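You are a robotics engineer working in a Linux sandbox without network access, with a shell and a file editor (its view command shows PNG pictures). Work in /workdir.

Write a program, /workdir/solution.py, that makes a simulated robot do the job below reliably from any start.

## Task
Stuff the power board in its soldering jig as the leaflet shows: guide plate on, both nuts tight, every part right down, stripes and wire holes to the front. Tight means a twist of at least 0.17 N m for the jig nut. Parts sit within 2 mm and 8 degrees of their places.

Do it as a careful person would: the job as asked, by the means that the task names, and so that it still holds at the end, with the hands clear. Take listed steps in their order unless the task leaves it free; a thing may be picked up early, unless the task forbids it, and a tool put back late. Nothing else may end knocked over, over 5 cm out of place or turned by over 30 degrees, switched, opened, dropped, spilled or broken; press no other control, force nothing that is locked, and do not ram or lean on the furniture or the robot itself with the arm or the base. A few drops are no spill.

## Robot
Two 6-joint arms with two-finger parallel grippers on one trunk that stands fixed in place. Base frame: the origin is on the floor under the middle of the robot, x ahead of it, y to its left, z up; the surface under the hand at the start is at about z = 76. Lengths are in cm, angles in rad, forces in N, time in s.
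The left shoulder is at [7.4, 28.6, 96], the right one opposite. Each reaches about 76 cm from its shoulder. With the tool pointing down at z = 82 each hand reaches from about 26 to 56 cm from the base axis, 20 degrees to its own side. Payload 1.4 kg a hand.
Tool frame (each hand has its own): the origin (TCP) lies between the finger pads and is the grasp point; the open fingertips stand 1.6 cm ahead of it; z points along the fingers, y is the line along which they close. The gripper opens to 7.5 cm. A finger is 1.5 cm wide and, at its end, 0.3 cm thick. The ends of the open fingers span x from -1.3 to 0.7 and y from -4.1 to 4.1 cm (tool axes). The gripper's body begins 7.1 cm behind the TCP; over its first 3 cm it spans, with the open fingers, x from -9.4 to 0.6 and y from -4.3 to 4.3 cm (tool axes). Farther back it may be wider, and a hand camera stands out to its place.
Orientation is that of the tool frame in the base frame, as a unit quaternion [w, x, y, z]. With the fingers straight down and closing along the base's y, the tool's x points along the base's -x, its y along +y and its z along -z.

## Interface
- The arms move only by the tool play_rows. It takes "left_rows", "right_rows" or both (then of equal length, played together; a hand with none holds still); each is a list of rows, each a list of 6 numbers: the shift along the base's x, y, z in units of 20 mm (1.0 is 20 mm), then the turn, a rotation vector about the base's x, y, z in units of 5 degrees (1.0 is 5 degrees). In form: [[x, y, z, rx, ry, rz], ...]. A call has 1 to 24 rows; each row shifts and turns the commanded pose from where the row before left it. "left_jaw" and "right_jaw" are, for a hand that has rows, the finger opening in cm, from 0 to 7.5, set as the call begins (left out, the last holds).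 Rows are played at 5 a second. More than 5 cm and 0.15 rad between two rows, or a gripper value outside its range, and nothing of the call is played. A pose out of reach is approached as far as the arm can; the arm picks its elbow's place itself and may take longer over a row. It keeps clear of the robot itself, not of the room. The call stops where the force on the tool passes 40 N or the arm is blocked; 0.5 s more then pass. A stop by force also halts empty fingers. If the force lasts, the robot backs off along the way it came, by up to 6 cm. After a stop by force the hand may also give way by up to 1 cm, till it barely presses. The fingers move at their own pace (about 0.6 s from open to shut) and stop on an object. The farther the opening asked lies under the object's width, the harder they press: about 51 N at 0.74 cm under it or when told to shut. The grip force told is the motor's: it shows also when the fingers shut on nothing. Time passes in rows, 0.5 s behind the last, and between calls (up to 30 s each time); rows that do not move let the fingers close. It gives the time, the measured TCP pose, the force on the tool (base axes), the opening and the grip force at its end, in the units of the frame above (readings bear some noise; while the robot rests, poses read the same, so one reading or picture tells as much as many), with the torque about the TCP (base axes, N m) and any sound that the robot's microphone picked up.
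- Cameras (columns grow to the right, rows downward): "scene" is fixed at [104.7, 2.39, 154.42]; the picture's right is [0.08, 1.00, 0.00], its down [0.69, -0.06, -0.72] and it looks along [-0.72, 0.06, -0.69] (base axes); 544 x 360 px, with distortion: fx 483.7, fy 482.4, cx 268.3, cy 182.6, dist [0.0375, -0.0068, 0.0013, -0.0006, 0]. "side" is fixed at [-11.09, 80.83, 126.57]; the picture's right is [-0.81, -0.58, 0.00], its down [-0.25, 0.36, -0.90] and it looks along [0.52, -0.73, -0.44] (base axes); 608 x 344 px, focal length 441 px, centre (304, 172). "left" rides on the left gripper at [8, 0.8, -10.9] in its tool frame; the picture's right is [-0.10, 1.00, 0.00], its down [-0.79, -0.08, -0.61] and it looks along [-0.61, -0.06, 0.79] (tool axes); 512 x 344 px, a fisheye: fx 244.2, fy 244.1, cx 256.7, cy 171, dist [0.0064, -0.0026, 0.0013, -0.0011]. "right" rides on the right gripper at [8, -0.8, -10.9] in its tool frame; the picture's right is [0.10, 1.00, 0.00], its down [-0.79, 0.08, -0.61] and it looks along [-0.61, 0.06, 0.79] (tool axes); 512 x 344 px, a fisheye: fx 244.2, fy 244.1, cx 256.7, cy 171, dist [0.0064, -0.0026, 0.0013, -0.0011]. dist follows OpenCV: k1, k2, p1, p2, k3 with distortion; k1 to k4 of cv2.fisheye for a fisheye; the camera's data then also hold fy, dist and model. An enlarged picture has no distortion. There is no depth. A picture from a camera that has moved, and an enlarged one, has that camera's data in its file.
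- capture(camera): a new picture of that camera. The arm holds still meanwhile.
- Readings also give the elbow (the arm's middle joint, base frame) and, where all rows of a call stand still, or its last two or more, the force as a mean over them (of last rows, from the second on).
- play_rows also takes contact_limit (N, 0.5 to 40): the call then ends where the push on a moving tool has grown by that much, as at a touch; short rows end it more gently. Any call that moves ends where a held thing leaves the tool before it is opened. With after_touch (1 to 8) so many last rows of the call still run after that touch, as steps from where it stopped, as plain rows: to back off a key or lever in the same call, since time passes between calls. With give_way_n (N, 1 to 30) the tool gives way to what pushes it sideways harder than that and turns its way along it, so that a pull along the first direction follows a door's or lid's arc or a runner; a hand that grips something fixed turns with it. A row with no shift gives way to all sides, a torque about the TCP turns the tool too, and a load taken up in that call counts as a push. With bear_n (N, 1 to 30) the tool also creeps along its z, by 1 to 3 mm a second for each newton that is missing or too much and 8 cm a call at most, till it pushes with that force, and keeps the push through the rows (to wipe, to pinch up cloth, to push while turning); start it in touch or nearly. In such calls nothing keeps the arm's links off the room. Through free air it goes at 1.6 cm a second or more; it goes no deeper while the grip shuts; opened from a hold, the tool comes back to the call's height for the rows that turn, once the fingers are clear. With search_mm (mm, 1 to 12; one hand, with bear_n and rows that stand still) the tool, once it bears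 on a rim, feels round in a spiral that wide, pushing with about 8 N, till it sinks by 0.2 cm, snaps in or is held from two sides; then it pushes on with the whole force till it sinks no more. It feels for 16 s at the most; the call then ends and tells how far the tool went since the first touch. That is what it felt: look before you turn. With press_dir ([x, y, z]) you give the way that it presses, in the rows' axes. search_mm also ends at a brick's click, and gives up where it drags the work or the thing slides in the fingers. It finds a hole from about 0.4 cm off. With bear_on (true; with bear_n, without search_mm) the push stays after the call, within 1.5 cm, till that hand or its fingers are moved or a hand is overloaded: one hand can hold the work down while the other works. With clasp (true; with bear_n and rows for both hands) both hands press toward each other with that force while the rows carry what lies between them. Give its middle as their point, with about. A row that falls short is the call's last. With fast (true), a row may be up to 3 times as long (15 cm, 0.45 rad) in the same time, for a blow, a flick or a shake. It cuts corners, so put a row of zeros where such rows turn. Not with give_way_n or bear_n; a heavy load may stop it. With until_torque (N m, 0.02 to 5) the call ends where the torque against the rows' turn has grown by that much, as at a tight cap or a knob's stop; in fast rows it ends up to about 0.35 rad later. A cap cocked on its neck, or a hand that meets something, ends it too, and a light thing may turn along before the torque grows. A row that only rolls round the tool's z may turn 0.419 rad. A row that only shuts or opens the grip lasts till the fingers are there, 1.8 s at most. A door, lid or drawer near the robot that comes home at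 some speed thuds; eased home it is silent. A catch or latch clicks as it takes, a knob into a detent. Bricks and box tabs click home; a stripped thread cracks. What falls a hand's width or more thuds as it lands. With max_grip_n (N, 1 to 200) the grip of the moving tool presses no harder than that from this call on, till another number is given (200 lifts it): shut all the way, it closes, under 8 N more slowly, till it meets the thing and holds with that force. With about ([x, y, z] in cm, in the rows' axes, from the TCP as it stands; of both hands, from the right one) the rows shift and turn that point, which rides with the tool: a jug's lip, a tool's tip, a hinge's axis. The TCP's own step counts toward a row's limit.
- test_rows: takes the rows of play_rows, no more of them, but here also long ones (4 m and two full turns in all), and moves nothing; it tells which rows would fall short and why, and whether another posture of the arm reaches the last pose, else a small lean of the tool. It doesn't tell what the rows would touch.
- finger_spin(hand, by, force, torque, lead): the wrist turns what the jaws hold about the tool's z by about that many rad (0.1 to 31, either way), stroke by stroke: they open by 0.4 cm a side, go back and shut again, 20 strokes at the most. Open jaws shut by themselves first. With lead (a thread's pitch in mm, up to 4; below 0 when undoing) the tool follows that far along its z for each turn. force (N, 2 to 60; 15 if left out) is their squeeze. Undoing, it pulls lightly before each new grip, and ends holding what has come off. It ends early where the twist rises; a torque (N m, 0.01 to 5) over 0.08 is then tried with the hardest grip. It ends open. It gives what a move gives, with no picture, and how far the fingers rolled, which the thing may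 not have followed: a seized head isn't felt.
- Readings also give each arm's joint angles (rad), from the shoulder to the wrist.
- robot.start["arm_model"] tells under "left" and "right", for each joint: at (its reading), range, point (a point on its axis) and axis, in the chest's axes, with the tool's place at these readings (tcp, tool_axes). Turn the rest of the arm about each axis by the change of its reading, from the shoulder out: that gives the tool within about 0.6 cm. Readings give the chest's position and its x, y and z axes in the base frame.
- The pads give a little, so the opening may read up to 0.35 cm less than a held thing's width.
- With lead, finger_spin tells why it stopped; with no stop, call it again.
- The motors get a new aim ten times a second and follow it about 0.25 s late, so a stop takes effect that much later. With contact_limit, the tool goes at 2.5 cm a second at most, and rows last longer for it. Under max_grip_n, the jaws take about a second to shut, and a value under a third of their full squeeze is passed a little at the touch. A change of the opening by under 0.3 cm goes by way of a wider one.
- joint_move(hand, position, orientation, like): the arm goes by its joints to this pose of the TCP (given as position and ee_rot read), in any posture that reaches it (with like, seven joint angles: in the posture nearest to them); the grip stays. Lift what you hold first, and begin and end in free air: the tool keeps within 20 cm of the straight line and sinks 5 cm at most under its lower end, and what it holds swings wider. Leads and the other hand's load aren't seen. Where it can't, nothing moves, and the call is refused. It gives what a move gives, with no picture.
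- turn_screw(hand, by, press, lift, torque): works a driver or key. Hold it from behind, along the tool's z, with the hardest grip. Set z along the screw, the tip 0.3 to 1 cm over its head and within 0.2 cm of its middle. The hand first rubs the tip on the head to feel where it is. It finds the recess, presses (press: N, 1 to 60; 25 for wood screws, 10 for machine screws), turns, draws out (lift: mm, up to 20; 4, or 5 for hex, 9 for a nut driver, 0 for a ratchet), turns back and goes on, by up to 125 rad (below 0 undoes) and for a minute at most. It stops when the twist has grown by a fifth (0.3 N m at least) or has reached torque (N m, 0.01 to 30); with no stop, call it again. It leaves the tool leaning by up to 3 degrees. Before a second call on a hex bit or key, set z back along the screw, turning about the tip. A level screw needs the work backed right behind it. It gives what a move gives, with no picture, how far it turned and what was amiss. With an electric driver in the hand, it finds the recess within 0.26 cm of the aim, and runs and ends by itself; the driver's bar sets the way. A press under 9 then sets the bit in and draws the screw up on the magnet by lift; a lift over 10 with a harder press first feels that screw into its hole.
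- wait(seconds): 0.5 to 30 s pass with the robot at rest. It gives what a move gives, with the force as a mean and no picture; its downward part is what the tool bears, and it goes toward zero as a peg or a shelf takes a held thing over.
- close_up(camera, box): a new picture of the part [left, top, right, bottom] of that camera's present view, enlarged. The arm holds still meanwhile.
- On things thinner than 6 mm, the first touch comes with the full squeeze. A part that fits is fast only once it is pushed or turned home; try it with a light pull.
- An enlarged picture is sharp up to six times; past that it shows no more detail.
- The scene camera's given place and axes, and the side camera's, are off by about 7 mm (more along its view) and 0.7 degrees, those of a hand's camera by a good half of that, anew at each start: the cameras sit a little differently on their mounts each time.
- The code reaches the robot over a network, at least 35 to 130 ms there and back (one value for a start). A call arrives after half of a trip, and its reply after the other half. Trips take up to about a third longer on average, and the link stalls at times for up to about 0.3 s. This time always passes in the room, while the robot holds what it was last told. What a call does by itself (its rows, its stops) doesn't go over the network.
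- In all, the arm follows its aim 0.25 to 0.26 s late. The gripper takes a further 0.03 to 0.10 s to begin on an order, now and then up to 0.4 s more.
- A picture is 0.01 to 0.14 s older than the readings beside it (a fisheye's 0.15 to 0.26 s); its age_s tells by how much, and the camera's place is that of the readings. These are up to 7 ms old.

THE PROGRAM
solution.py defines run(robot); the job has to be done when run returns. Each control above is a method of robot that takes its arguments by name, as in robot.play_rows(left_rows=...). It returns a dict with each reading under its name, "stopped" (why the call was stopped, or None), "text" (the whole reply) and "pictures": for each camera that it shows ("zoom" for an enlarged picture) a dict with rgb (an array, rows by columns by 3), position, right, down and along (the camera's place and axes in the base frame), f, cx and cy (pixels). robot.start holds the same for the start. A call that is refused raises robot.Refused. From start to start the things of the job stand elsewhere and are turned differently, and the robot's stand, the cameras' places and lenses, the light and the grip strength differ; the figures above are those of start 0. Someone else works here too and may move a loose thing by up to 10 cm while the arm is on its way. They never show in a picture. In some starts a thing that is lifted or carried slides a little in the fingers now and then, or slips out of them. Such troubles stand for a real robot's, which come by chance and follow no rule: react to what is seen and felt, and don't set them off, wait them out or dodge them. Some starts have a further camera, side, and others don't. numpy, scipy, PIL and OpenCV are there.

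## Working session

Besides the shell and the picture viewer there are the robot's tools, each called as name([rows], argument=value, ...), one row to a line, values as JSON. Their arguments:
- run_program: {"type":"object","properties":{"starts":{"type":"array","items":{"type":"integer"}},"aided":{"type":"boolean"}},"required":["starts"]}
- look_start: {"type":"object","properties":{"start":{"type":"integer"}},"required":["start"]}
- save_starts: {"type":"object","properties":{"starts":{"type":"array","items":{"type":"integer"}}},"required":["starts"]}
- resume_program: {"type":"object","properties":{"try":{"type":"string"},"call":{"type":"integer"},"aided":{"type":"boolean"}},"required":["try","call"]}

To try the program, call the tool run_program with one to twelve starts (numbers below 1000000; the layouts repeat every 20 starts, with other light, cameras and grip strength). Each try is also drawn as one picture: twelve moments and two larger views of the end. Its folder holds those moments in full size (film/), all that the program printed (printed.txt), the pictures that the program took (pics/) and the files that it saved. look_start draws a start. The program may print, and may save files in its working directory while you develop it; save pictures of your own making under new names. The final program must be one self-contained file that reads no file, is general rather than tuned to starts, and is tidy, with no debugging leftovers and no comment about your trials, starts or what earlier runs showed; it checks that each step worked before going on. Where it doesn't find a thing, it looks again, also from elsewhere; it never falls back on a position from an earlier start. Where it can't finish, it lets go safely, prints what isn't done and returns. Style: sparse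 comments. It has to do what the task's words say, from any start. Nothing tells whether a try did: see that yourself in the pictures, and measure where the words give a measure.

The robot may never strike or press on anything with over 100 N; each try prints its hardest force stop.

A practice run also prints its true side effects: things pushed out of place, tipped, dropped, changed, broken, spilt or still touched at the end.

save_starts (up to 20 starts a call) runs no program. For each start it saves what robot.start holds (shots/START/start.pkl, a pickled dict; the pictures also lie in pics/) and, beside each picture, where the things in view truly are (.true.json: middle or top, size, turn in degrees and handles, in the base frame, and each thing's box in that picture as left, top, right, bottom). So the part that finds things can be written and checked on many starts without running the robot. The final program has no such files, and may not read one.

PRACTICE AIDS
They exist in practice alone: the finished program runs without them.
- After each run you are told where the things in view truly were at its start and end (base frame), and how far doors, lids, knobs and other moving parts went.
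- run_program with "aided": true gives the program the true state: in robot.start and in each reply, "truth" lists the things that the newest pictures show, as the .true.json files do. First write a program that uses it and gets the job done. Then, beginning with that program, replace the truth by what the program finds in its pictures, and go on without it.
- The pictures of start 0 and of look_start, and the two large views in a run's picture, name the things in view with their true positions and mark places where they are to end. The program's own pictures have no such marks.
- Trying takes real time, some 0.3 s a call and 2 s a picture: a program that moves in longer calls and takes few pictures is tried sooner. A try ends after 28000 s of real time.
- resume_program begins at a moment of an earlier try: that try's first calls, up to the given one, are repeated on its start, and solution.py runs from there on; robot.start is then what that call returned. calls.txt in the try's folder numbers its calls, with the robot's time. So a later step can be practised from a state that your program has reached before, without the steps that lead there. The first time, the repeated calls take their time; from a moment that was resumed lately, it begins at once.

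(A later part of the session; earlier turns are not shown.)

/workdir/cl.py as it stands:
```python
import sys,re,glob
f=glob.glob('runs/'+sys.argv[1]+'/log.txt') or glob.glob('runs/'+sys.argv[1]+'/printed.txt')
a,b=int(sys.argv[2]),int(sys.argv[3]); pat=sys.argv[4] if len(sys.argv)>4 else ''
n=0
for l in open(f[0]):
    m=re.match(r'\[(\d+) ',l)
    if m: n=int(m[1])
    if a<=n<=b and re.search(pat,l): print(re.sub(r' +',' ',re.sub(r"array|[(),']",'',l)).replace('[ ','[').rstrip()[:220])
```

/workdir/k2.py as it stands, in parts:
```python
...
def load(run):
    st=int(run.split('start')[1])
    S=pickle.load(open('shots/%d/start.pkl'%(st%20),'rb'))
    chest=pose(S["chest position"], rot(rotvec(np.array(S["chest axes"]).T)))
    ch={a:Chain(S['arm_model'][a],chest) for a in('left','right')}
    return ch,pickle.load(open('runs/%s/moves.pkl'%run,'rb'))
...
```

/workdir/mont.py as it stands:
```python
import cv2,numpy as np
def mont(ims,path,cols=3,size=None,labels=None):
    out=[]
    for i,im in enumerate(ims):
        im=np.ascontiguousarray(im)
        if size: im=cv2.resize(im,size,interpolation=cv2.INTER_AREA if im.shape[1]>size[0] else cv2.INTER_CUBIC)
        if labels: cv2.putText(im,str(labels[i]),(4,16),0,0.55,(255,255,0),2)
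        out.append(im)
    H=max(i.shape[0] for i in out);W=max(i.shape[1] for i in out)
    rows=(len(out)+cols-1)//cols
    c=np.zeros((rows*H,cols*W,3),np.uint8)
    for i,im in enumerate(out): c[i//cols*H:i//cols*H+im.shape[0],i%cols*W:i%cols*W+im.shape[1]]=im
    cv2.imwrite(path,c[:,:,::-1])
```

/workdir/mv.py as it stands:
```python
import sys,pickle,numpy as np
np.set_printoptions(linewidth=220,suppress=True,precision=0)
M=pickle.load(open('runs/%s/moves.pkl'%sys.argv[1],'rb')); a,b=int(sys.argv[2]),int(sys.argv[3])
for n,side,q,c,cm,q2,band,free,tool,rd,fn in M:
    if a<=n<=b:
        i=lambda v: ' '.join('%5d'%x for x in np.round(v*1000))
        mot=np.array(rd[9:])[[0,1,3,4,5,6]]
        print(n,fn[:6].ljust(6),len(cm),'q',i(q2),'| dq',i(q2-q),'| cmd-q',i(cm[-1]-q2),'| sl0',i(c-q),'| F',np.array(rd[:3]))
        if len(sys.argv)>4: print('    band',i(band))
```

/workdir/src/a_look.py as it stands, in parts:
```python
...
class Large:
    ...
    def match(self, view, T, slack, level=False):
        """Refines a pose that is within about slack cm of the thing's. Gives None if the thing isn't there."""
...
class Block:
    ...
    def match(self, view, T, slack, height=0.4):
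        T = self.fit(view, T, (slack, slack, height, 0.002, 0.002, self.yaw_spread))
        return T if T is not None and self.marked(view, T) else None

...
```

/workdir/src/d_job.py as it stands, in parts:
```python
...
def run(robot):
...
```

View /workdir/v/a.png

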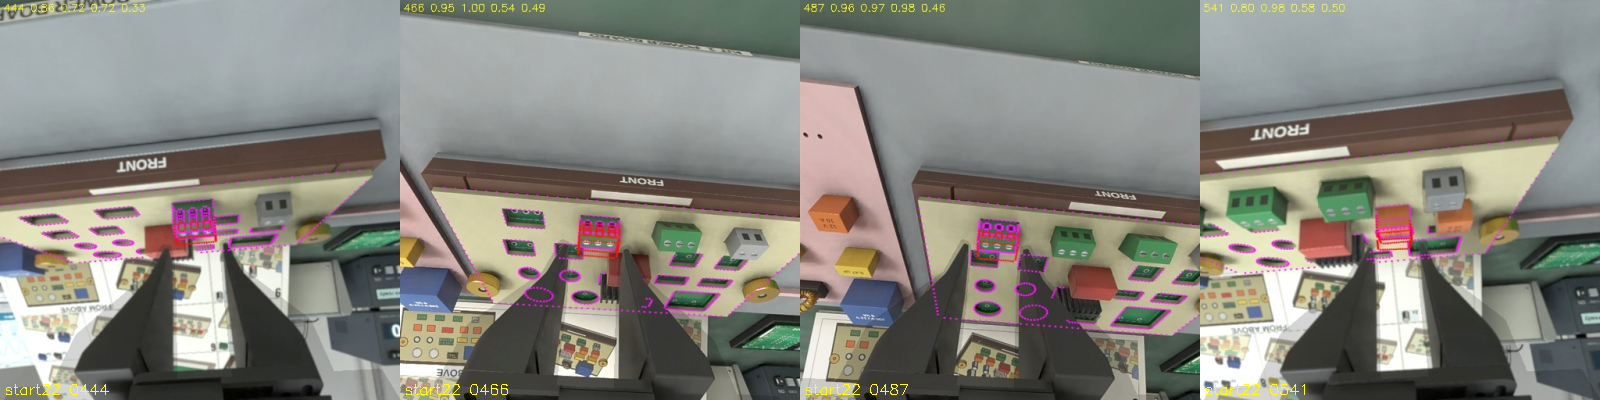

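```bash
cd /workdir; cat crop.py; cat > crop2.py <<'EOF'
import sys,cv2,pickle,numpy as np
# raw and marked crops round the fingertips
ims=[]
for a in sys.argv[1:]:
    p=a.split(':'); run,n=p[0],int(p[1])
    d=pickle.load(open(f'runs/{run}/d{n:04d}.pkl','rb')); raw=cv2.imdecode(d['png'],1)[:,:,::-1]; o=cv2.imread(f'runs/{run}/o{n:04d}.jpg')
    if len(p)>2: x,y,w=map(int,p[2].split(','))
    else:
        Y=d['eye'][:3,:3]@np.array([0,0,1.6])+d['eye'][:3,3]; x,y=(Y[:2]/Y[2]*d['f']+d['c']).astype(int); w=int(d['f']*0.42)
    col=[]
    for im in (raw,o):
        im=cv2.copyMakeBorder(np.ascontiguousarray(im),w,w,w,w,0); col.append(cv2.resize(im[y+w//2:y+w//2+w,x+w//2:x+w//2+w],(380,380),interpolation=cv2.INTER_CUBIC))
    c=np.vstack(col); cv2.putText(c,run[-2:]+':%d'%n,(4,16),0,0.55,(0,255,255),1); ims.append(c)
cv2.imwrite('v/a.png',np.hstack(ims))
EOF
python crop2.py 028_start22:414 028_start22:416 028_start22:424 028_start22:435 028_start22:444
```

```text
import sys,glob,pickle,cv2,numpy as np
from mont import mont
ims=[]
for a in sys.argv[1:]:
    p=a.split(':'); run,n=p[0],int(p[1])
    f=min(glob.glob('runs/%s/o*.jpg'%run),key=lambda f:abs(int(f[-8:-4])-n))
    im=cv2.imread(f)[:,:,::-1]; im=(255*(im/255.)**0.8).astype(np.uint8)
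    if len(p)>2:
        x,y,w=map(int,p[2].split(',')); im=cv2.resize(im[y:y+w,x:x+w],(400,400),interpolation=cv2.INTER_CUBIC)
    else: im=cv2.resize(im,(400,400),interpolation=cv2.INTER_AREA)
    cv2.putText(im,run[4:]+' '+f[-8:-4],(4,394),0,.5,(255,255,0),1); ims.append(im)
mont(ims,'v/a.png',4)
```

View /workdir/v/a.png

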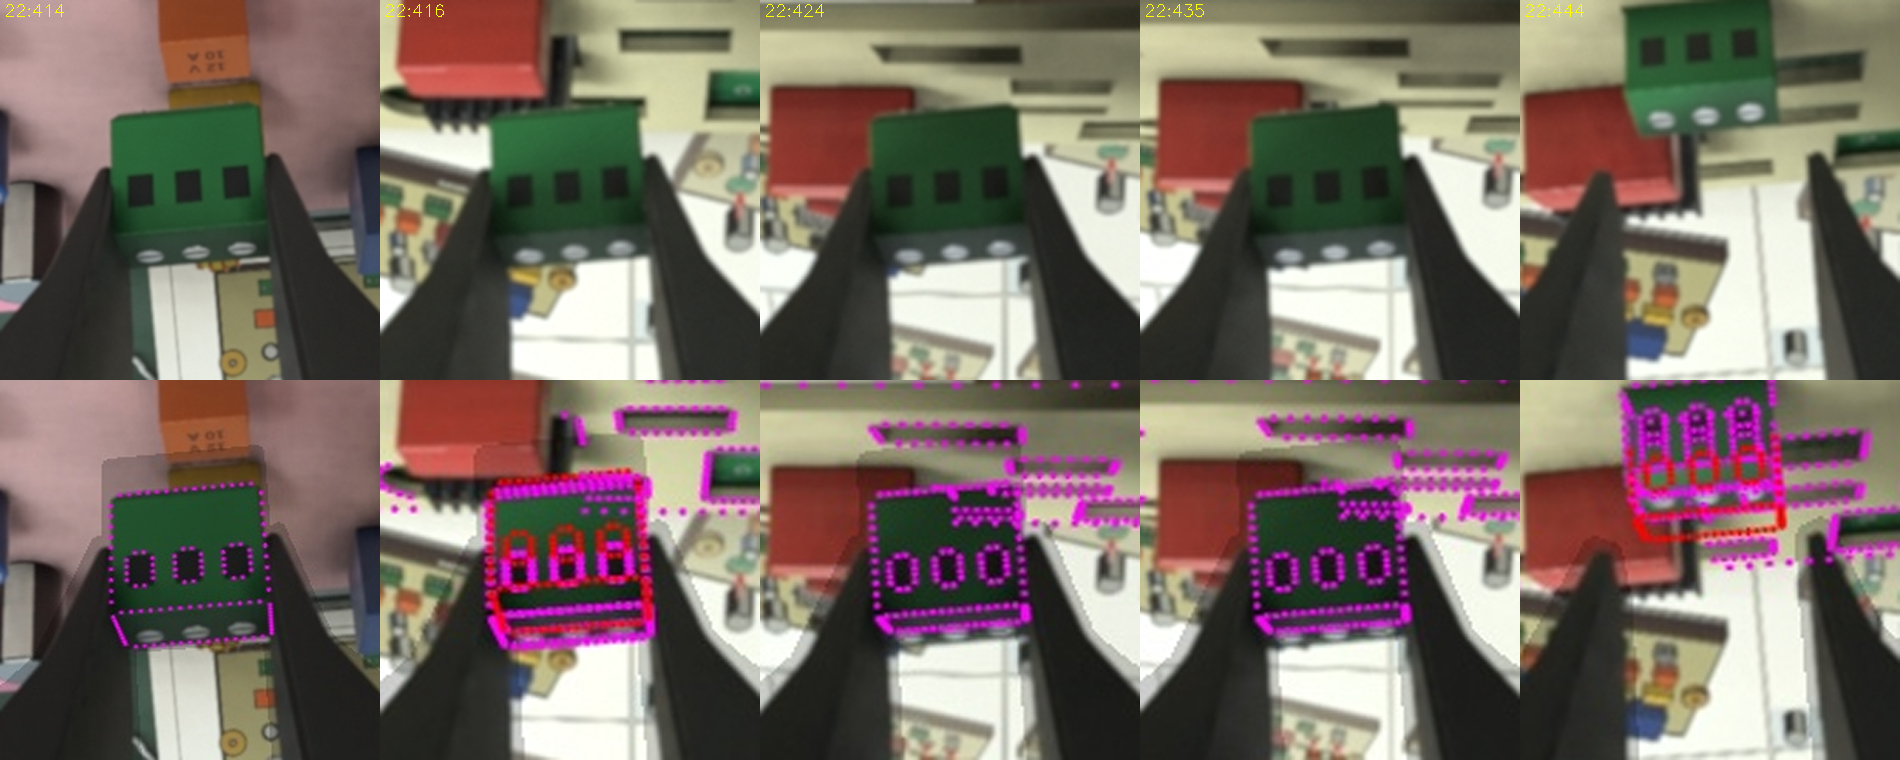

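```bash
cd /workdir; cat > k9.py <<'EOF'
import re,glob,sys,numpy as np
for f in sorted(glob.glob('runs/02[68]_start*/log.txt')):
    prev=''
    for l in open(f):
        m=re.match(r'\[(\d+) \d+s\] load (.*) (True|False) \[(.*)\] (.*)',l)
        if m:
            v=np.array(m[4].split(),float)
            first=prev.startswith('grip')
            if np.abs(v[3:5]).max()>2 or np.abs(v[:3]).max()>0.33: print(f[5:16],m[1],m[2][:10],m[3],'first' if first else '     ',v,m[5])
        k=l.split('] ',1)[-1]
        if k.startswith(('grip','load')): prev=k
EOF
python k9.py; grep -h "NOT SEEN" runs/028_start*/log.txt | awk '{print $4,$5,$6}' | sort | uniq -c
```

```text
026_start20 690 film capac True first [ 0.01 -0.37  0.03  3.2  -0.14  0.01] 0.84 43
026_start20 692 film capac True       [-0.03  0.23 -0.12 -4.   -0.31  0.05] 0.70 48
026_start20 714 film capac True first [-0.02  0.08 -0.5  -8.16 -0.05  0.04] 0.87 52
026_start21 409 three-way  True first [ 0.01  0.6  -0.3  -9.24 -0.61  0.05] 0.55 48
026_start21 484 relay True first [ 0.    0.14  0.38 -0.77 -0.14  0.05] 0.68 25
026_start21 644 relay True first [-0.    0.37  0.02 -0.27  0.04 -0.06] 0.90 35
026_start21 709 small capa True       [ 0.03  0.42 -0.23  2.22  0.02 -1.75] 0.75 45
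028_start22 416 three-way  True       [  0.02   0.42  -0.31 -12.81  -0.31   0.15] 0.50 42
028_start22 605 small capa True first [ 0.    0.2   0.19  2.02  0.08 -1.22] 0.83 59
028_start22 722 ring choke True first [0.01 0.13 0.28 3.89 0.07 0.09] 0.78 63
028_start23 636 film capac True       [-0.01  0.46 -0.15 -6.56  0.23  0.01] 0.88 50
028_start24 394 three-way  True first [-0.02 -0.11  0.34  0.43  0.88 -0.04] 0.61 53
028_start24 546 relay True       [ 0.01 -0.15  0.07  2.27 -0.15  0.05] 0.84 31
028_start24 691 film capac True first [-0.07 -0.02 -0.12 -3.18 -0.63 -0.06] 0.93 53
028_start25 564 small capa True       [-0.04  0.37 -0.23  3.66  0.19  0.63] 0.82 46
028_start25 654 film capac True first [ 0.01  0.07 -0.13 -3.46 -0.24 -0.04] 0.88 50
028_start27 1344 film capac True first [-0.03 -0.17 -0.05  0.81  2.22 -0.27] 0.57 36
028_start28 364 three-way  True first [ 0.01  0.24 -0.44 -3.5   0.02 -0.08] 0.57 51
028_start29 115 nut True first [-0.    0.32 -0.    2.66  1.55  0.16] 0.89 65
028_start29 368 two-way te True first [ 0.01 -0.07 -0.13 -2.2   0.63 -0.05] 0.94 59
028_start29 663 film capac True first [-0.02  0.24  0.16 -7.95 -1.58  0.01] 0.61 40
028_start30 714 transforme True first [ 0.02 -0.42  0.26 -0.47 -0.1   0.52] 0.89 78
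028_start30 716 transforme True       [-0.04  0.39 -0.09  0.28  0.17  0.03] 1.00 89
028_start31 395 three-way  True first [ 0.    0.2  -0.06 -2.79  0.17  0.55] 0.90 85
028_start31 397 three-way  True       [ 0.02  0.25 -0.19 -9.15 -0.08  0.17] 0.54 52
028_start31 675 film capac True first [-0.02  0.18  0.25 -5.65 -1.01 -0.01] 0.61 38
028_start31 699 ring choke True first [ 0.09 -0.52 -0.01 -0.02 -0.43  0.31] 0.74 57
028_start31 701 ring choke True       [-0.09  0.41 -0.15  0.23 -0.    0.15] 0.99 78
028_start32 99 nut True       [ 0.01 -0.01  0.02 -2.13 -0.18  0.  ] 0.39 29
028_start32 660 film capac True       [-0.02  0.45 -0.13 -5.97 -0.18  0.03] 0.57 34
028_start32 801 transforme True       [-0.    0.03 -0.16 -2.32  0.16  0.14] 0.97 89
028_start33 395 three-way  True first [-0.02  0.3  -0.11 -4.61 -1.93  0.15] 0.63 57
028_start33 667 film capac True first [-0.02  0.18 -0.07 -5.9  -1.63  0.02] 0.96 55
028_start33 728 transforme True first [-1.000e-02  5.900e-01 -4.900e-01 -1.253e+01 -4.000e-01 -2.100e-01] 0.47 46
      1 film capacitor True
```

```bash
cd /workdir; python crop2.py 026_start20:714 028_start23:636 028_start29:663 028_start31:675 028_start32:660; cp v/a.png v/b.png;  python crop2.py 026_start21:409 028_start28:364 028_start31:397 028_start33:728 028_start25:564
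```

```text
(no output)
```

View /workdir/v/b.png

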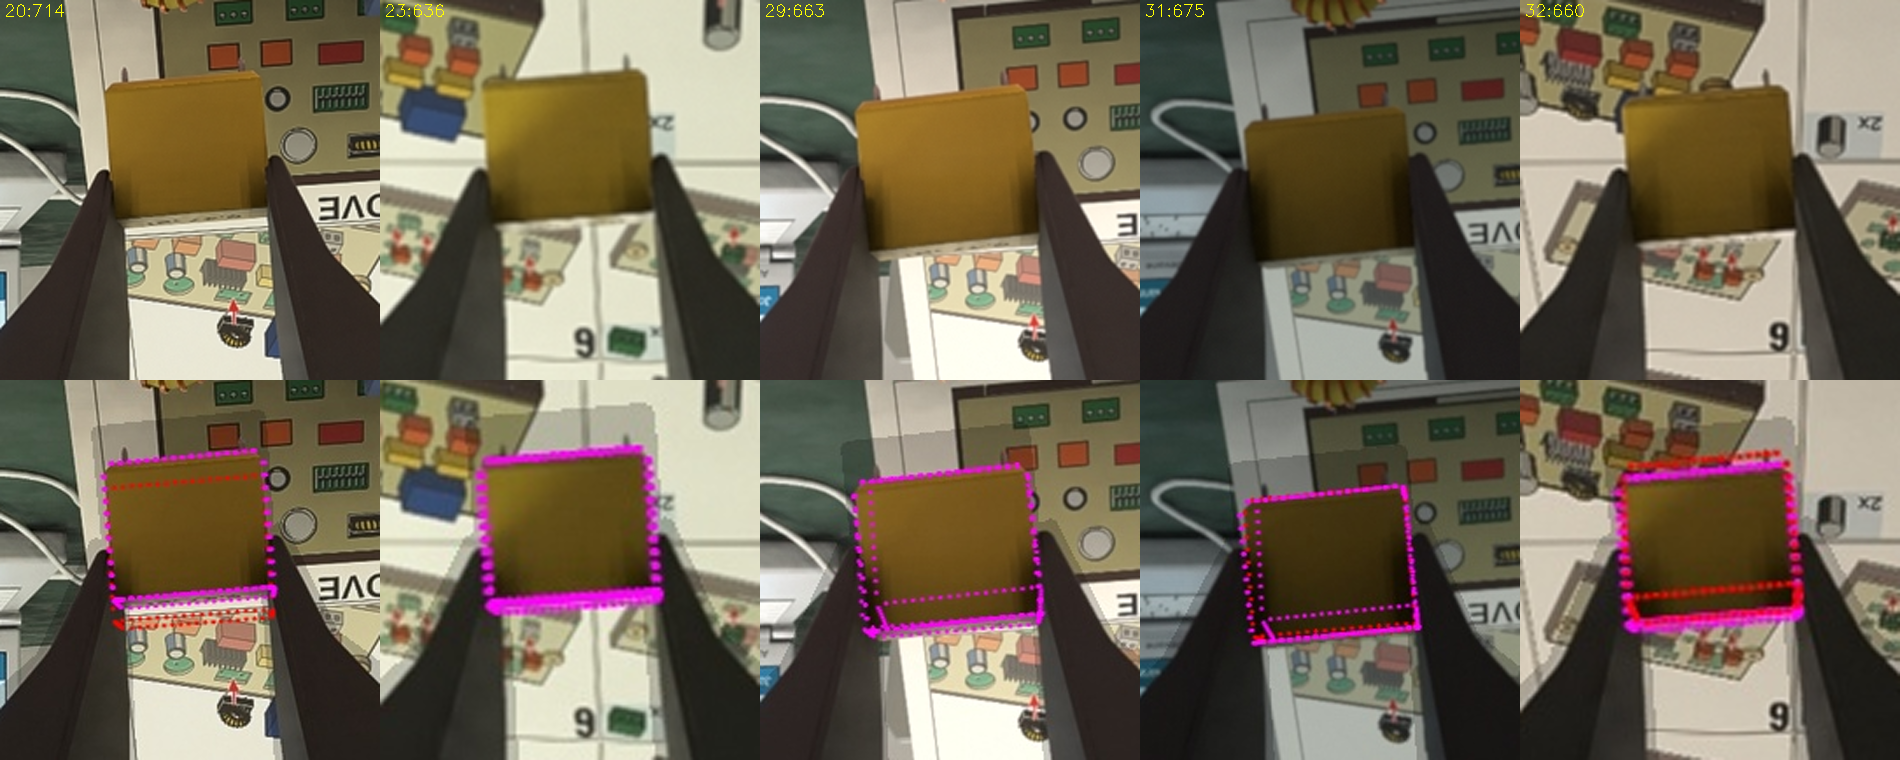

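View /workdir/v/a.png

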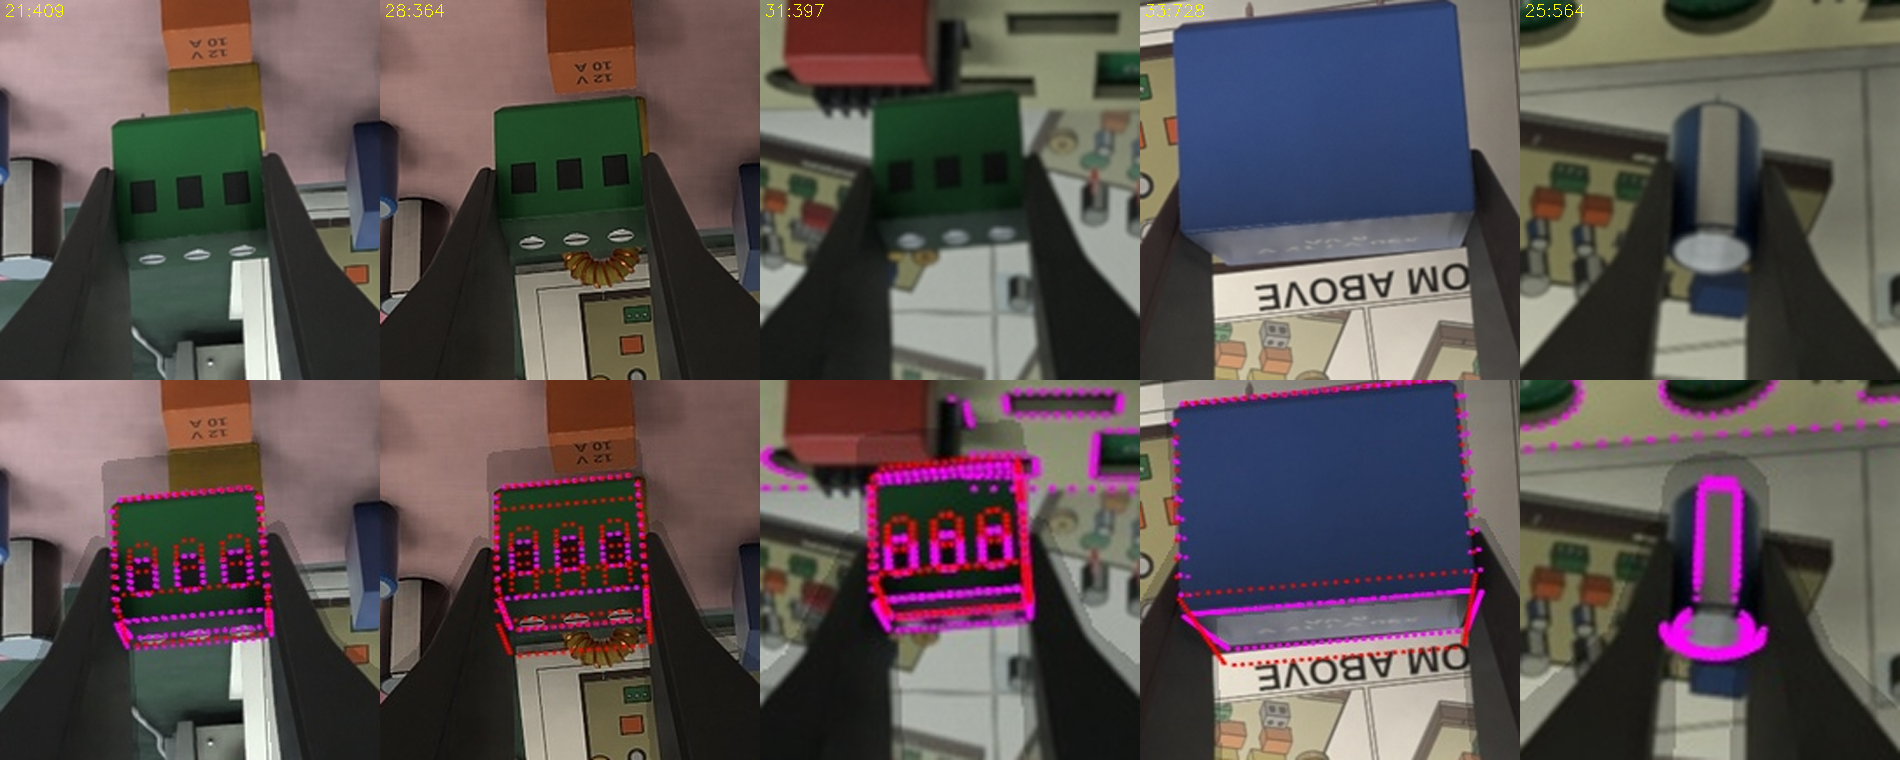

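```bash
cd /workdir; grep -E "STEP nut|TROUBLE|regrip|twist|firm_stroke|turning_room" runs/028_start26/log.txt | sed 's/np.float64//g' | awk '{print}' | cut -c1-110 | sed -n '60,135p'; grep -n "STEP" runs/028_start26/log.txt | head -7
```

```text
[309 533s] firm_stroke False
[315 541s] regrip None
[318 545s] TROUBLE a nut won't go tight
[318 545s] turning_room ('left', (10, 95, -125))
[363 654s] TROUBLE can't find a nut
[363 654s] turning_room ('left', (10, 95, -125))
[409 758s] TROUBLE can't find a nut
[409 758s] turning_room ('left', (10, 95, -125))
[455 866s] TROUBLE can't find a nut
[455 866s] turning_room ('left', (10, 95, -125))
[501 978s] TROUBLE can't find a nut
[501 978s] turning_room ('left', (10, 95, -125))
[547 1091s] TROUBLE can't find a nut
[959 1694s] TROUBLE a film capacitor isn't where it was
[973 1724s] TROUBLE a film capacitor isn't where it was
[988 1755s] TROUBLE a film capacitor isn't where it was
[1002 1786s] TROUBLE a film capacitor isn't where it was
[1017 1816s] TROUBLE a film capacitor isn't where it was
[1031 1846s] TROUBLE a film capacitor isn't where it was
[1035 1855s] TROUBLE a ring choke isn't where it was
[1040 1869s] TROUBLE a ring choke isn't where it was
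[1044 1876s] TROUBLE a ring choke isn't where it was
[1057 1903s] TROUBLE a ring choke isn't where it was
1:[0 0s] STEP finding the jig ()
23:[20 30s] STEP board ()
81:[65 91s] STEP guide plate ()
125:[98 144s] STEP nut ((11.4, 1.8),)
339:[257 416s] STEP nut ((-11.4, 0.0),)
749:[547 1091s] STEP two-way terminal ((-7.2, -5.1),)
808:[578 1138s] STEP three-way terminal ((-2.4, -5.1),)
```

```bash
cd /workdir; grep -E "STEP nut|TROUBLE|regrip|firm_stroke|turning_room" runs/028_start27/log.txt | sed 's/np.float64//g' | cut -c1-70 | head -80 | paste - - 
```

```text
[102 154s] STEP nut ((11.4, 1.8),)	[111 171s] turning_room ('right', (18, 95, -25))
[145 232s] regrip 1.9708616993105892	[153 244s] regrip 1.9389786933224684
[159 253s] regrip None	[162 266s] firm_stroke False
[166 271s] regrip None	[169 283s] firm_stroke False
[172 287s] regrip None	[175 302s] firm_stroke False
[180 309s] regrip None	[183 313s] TROUBLE a nut won't go tight
[183 313s] turning_room ('right', (25, 95, -35))	[329 591s] TROUBLE the nut won't start on its stud
[335 602s] turning_room ('right', (25, 95, -35))	[513 924s] TROUBLE the nut won't start on its stud
[519 935s] turning_room ('right', (25, 95, -35))	[691 1241s] TROUBLE the nut won't start on its stud
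[697 1252s] turning_room ('right', (25, 95, -35))	[819 1469s] TROUBLE the nut won't start on its stud
[825 1480s] turning_room ('right', (25, 95, -35))	[839 1514s] TROUBLE a nut isn't where it was
[839 1514s] STEP nut ((-11.4, 0.0),)	[839 1514s] turning_room ('left', (10, 95, -125))
[852 1543s] TROUBLE a nut isn't where it was	[852 1543s] turning_room ('left', (10, 95, -125))
[860 1558s] TROUBLE a pose is out of the left arm's reach	[860 1558s] turning_room ('left', (10, 95, -125))
[910 1665s] TROUBLE a nut isn't where it was	[910 1665s] turning_room ('left', (10, 95, -125))
[960 1777s] TROUBLE a nut isn't where it was	[960 1777s] turning_room ('left', (10, 95, -125))
[1010 1884s] TROUBLE a nut isn't where it was	[1010 1884s] turning_room ('left', (10, 95, -125))
[1060 1997s] TROUBLE a nut isn't where it was	[1362 2451s] TROUBLE a film capacitor isn't where it was
[1417 2531s] TROUBLE a ring choke isn't where it was	[1421 2538s] TROUBLE a ring choke isn't where it was
```

```bash
cd /workdir; python cl.py 028_start27 140 183 | cut -c1-130;  python crop2.py 028_start27:153 028_start27:159 028_start27:166 028_start26:298 028_start26:315 2>&1 | tail -1; ls runs/028_start27/d01[4-8]*.pkl runs/028_start26/d0{28,29,30,31}*.pkl | xargs -n1 basename | tr '\n' ' '
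```

```text
[140 226s] grip 5.6 5.58 0.0
[141 228s] bear 8 F [-3.5 -1.1 2.1] Tz -0.07 None
[142 228s] observe right [0.02 0.22 0.12 0.33 -0.31 0.2 ] 297
[142 228s] anchor True
[145 232s] settle True 3 [-0.04 0.02 -0.01 -0.08 0.14 0.27]
[145 232s] regrip 1.9708616993105892
[146 233s] grip 2.1 2.32 16.6
[147 236s] bear 9 F [-11.2 -9.9 0.1] Tz 0.12 None
[147 236s] twist 120 np.float64118.77695617880272 0.12 16.1
[148 237s] grip 5.6 5.62 0.1
[149 240s] bear 8 F [0.9 0.8 2.6] Tz -0.13 None
[150 240s] observe right [0.04 0.13 0.06 0.18 -0.21 0.08] 290
[150 240s] anchor True
[153 244s] settle False 3 [-0.56 -0.32 -0.71 -0.39 1.11 -0.13]
[153 244s] regrip 1.9389786933224684
[154 245s] grip 2.1 2.12 0.0
[155 248s] bear 9 F [-11. -9.2 -1. ] Tz 0.11 None
[155 248s] twist 120 np.float64119.12410183710614 0.11 0.1
[156 249s] grip 5.6 5.62 0.0
[157 251s] bear 8 F [0. 0.2 3.4] Tz -0.05 None
[158 251s] observe right [-0.02 0.1 0.05 0.13 -0.06 0.1 ] 300
[158 251s] anchor True
[159 253s] settle True 1 [-0.05 -0.15 -0.12 -0.35 0.37 -0.04]
[159 253s] regrip None
[160 255s] grip 1.75 2.37 53.9
[161 262s] bear 22 F [-8.5 -7.5 0.8] Tz 0.11 None
[161 262s] twist 85 np.float6484.61254270544961 0.11 54.3
[162 266s] bear 12 F [-7.6 -6.9 0. ] Tz 0.15 None
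[162 266s] twist np.float6435.38745729455039 np.float6435.10911921717485 0.15 54.5
[162 266s] firm_stroke False
[163 267s] grip 5.6 5.58 0.0
[164 269s] bear 8 F [-1.2 0.9 2.3] Tz -0.1 None
[165 269s] observe right [0.03 0.07 0.03 0.14 -0.09 0. ] 299
[165 269s] anchor True
[166 271s] settle True 1 [0.16 0.08 -0.01 0.34 -0.08 -0.34]
[166 271s] regrip None
[167 272s] grip 1.75 2.38 34.2
[168 280s] bear 22 F [-8. -8.3 -0.2] Tz 0.13 None
[168 280s] twist 85 np.float6484.60669241965178 0.13 54.2
[169 283s] bear 12 F [-10.5 -10.5 -0.6] Tz 0.11 None
[169 283s] twist np.float6435.39330758034822 np.float6435.62639776911604 0.11 53.9
[169 283s] firm_stroke False
[170 284s] grip 5.6 5.56 0.1
[171 287s] bear 8 F [-0.4 0.8 2.2] Tz -0.12 None
[172 287s] observe right [-0.01 0.05 0.04 0.03 -0.06 0.06] 291
[172 287s] anchor True
[172 287s] settle True 0 [-0.1 -0.04 0.02 -0.27 0.35 -0.05]
[172 287s] regrip None
[173 289s] grip 1.75 2.27 43.0
[174 297s] bear 22 F [-10. -9.1 0.5] Tz 0.17 None
[174 297s] twist 85 np.float6484.84417096878212 0.17 43.0
[175 302s] bear 12 F [-6.2 -6.9 -0.7] Tz 0.1 None
[175 302s] twist np.float6435.15582903121788 np.float6435.34011422914136 0.1 43.9
[175 302s] firm_stroke False
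[176 303s] grip 5.6 5.6 0.1
[177 306s] bear 8 F [-0.8 0.5 1.8] Tz -0.1 None
[178 306s] observe right [0.01 0.06 0.06 0.11 -0.08 0.07] 304
[178 306s] anchor True
[180 309s] settle True 2 [0. 0.01 -0.12 0.01 0.37 -0.02]
[180 309s] regrip None
[181 310s] go right [47.89 -2.28 82.52] miss [0.06 0.04 0. 0.09 -0.15 0. ]
[182 311s] grip 7.6 7.47 0.1
[183 313s] go right [47.83 -2.32 85.51] miss [0.22 0.12 -0.23 0.39 -0.6 0.02]
[183 313s] TROUBLE a nut wont go tight
[183 313s] turning_room right 25 95 -35
FileNotFoundError: [Errno 2] No such file or directory: 'runs/028_start27/d0153.pkl'
d0283.pkl d0290.pkl d0300.pkl d0312.pkl d0142.pkl d0150.pkl d0158.pkl d0165.pkl d0172.pkl d0178.pkl d0186.pkl d0188.pkl 
```

```bash
cd /workdir; python cl.py 028_start26 270 318 | grep -v "anchor True" | cut -c1-130;  python crop2.py 028_start27:142 028_start27:150 028_start27:158 028_start27:178 028_start26:283; cp v/a.png v/b.png;  python crop2.py 028_start26:290 028_start26:300 028_start26:312; python mv.py 028_start27 147 154 | cut -c1-210
```

```text
[270 437s] load nut True [0.01 0.06 -0.07 0.14 0.08 -0. ] 0.94 64
[270 437s] observe left [-0.01 0. -0.01 -0.1 0.17 0.09] 332
[271 439s] go left [46.59 21.75 84.1 ] miss [0.16 0.13 -0.09 -0.08 -0.15 0.4 ]
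[274 442s] settle True 3 [-0.03 -0.01 -0.05 -0.51 0.31 1.65]
[275 442s] load nut False [0. 0.01 -0.02 0.14 0.05 -0. ] 0.90 61
[275 442s] observe left [-0.05 -0.05 -0.1 0.04 0.2 -0.06] 306
[276 445s] dip 1.4
[277 448s] bear 6 F [-3.1 -0.5 -2.9] Tz 0.0 None
[278 454s] bear 12 F [-10.1 2.5 1.2] Tz 0.1 None
[279 456s] bear 1 F [10.2 -4. -5.7] Tz 0.07 None
[279 456s] held_off [0.09 0.03 -0.06 0.15 -1.15 -0. ]
[280 457s] bear 1 F [8.6 -4. -1.2] Tz 0.05 None
[281 458s] grip 5.6 5.59 0.0
[282 462s] bear 13 F [-0.6 -0.8 3.5] Tz -0.1 None
[283 462s] observe left [0.15 -0.11 0.01 0.07 -0.2 0.03] 264
[283 462s] settle True 0 [-0.09 0.18 0.08 -0.07 -0.68 -0.09]
[283 462s] regrip None
[284 464s] grip 1.75 2.38 55.9
[285 470s] bear 22 F [7.6 -0.8 -0.5] Tz 0.1 None
[285 470s] twist 85 np.float6484.53915768775664 0.1 56.2
[286 475s] bear 22 F [-8.5 3.2 -7.3] Tz 0.16 None
[286 475s] twist 85 np.float6484.50249322928516 0.16 55.6
[287 479s] bear 15 F [-8.5 0.7 1.4] Tz 0.12 None
[287 479s] twist np.float6450.95834908295819 np.float6450.41465381817315 0.12 55.6
[287 479s] firm_stroke False
[288 480s] grip 5.6 5.57 0.1
[289 484s] bear 12 F [0.1 -0.2 2.5] Tz -0.08 None
[290 484s] observe left [0.03 0.03 0.03 -0.04 -0.05 0.03] 263
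[293 487s] settle False 3 [-0.53 0.2 -0.48 -0.15 0.83 0.19]
[293 487s] regrip None
[294 489s] grip 1.75 2.26 39.6
[295 495s] bear 22 F [4.3 -2.1 -1.5] Tz 0.09 None
[295 495s] twist 85 np.float6484.30475456642279 0.09 39.4
[296 500s] bear 22 F [-9.1 3.2 -0.3] Tz 0.06 None
[296 500s] twist 85 np.float6483.8821588471476 0.06 33.7
[297 502s] CALL play_rows {until_torque: 0.25} [stopped in row 4 left hand: the held thing left the tool; the commanded pose is no
[297 502s] bear 15 F [-2.6 1. -0.6] Tz 0.0 stopped in row 4 left hand: the held thing left the tool; the commanded pose is now the
[297 502s] twist np.float6451.81308658642962 np.float640.40077927116873013 0.0 0.0
[297 502s] firm_stroke False
[298 503s] grip 5.6 5.55 0.1
[299 506s] bear 10 F [0. -0.3 3.7] Tz -0.08 None
[300 506s] observe left [0.1 0.01 0.09 0. -0.22 -0.02] 265
[303 510s] settle False 3 [0.17 -0.07 0.39 -0.19 -1.62 0.24]
[303 510s] regrip None
[304 512s] grip 1.75 2.38 55.6
[305 519s] bear 22 F [5.3 0.7 4.9] Tz 0.15 None
[305 519s] twist 85 np.float6484.39369806823566 0.15 56.0
[306 523s] CALL play_rows {until_torque: 0.25} [stopped in row 11 left hand: the torque grew by the amount asked; the commanded po
[306 523s] bear 22 F [0.6 1. 0.6] Tz -0.11 stopped in row 11 left hand: the torque grew by the amount asked; the commanded pose is
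[306 523s] twist 85 np.float6428.810046217549356 -0.11 56.9
[307 525s] bear 4 F [6.6 -0.5 2.5] Tz 0.15 None
[307 525s] twist 3.5 np.float642.005892860997008 0.15 56.4
[308 530s] bear 22 F [-7.3 0.7 1.1] Tz 0.09 None
[308 530s] twist 85 np.float6483.35142792024487 0.09 56.5
[309 533s] bear 9 F [-5.3 -0.4 1.6] Tz 0.11 None
[309 533s] twist np.float6421.438934932973098 np.float6419.548794355237803 0.11 56.3
[309 533s] firm_stroke False
[310 534s] grip 5.6 5.54 0.1
[311 538s] bear 12 F [-0.1 0.5 2.4] Tz -0.06 None
[312 538s] observe left [0.06 0.02 0.05 -0.04 -0.14 0.09] 262
[315 541s] settle True 3 [0.01 -0.13 -0.01 -0.26 -0.01 -1.58]
[315 541s] regrip None
[316 542s] go left [46.98 21.45 82.88] miss [0. 0. 0. 0. 0. 0.]
[317 543s] grip 7.54 7.47 0.0
[318 545s] go left [46.98 21.45 85.88] miss [-0.21 0.05 -0.04 0. 0.16 -0.38]
[318 545s] TROUBLE a nut wont go tight
[318 545s] turning_room left 10 95 -125
147 follow 10 q   617  1028   882  1090  1821   982 | dq    57    36   -73    50   561  2082 | cmd-q     2   -12    70   -53     3    35 | sl0    -1     2     2    -8    -3    -5 | F [-11. -10.   0.]
148 grip   2 q   618  1031   833  1126  1828  1002 | dq     1     3   -49    36     7    20 | cmd-q     0    -9    84   -62    -5    -2 | sl0     2   -12    70   -53     3    35 | F [-12.  -9.  -2.]
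149 follow 10 q   562  1000   946  1040  1263 -1104 | dq   -56   -31   112   -86  -565 -2106 | cmd-q    -9    27    20    -7   -16   -17 | sl0     0    -9    84   -62    -5    -2 | F [1. 1. 3.]
151 settle 2 q   562  1000   932  1053  1264 -1104 | dq     0     0   -13    13     1     0 | cmd-q    -4    13   -11    17    18    -8 | sl0    -9    27    19   -15   -16   -16 | F [-8. -5. -2.]
152 settle 2 q   562  1000   946  1058  1269 -1104 | dq     0     0    14     5     5     1 | cmd-q    -2     7    13     3    16    19 | sl0    -4    13   -15    16    18    -8 | F [3. 1. 1.]
153 settle 2 q   562  1000   914  1060  1268 -1108 | dq     0     0   -33     2    -1    -4 | cmd-q    -1     3     8     2   -17   -17 | sl0    -2     7    15     7    16    19 | F [-7. -3. -2.]
154 grip   2 q   562  1000   908  1081  1260 -1110 | dq     0     0    -5    21    -8    -2 | cmd-q    -1     2     9   -20    -1    -6 | sl0    -1     3     8     2   -17   -16 | F [-8. -4. -1.]
```

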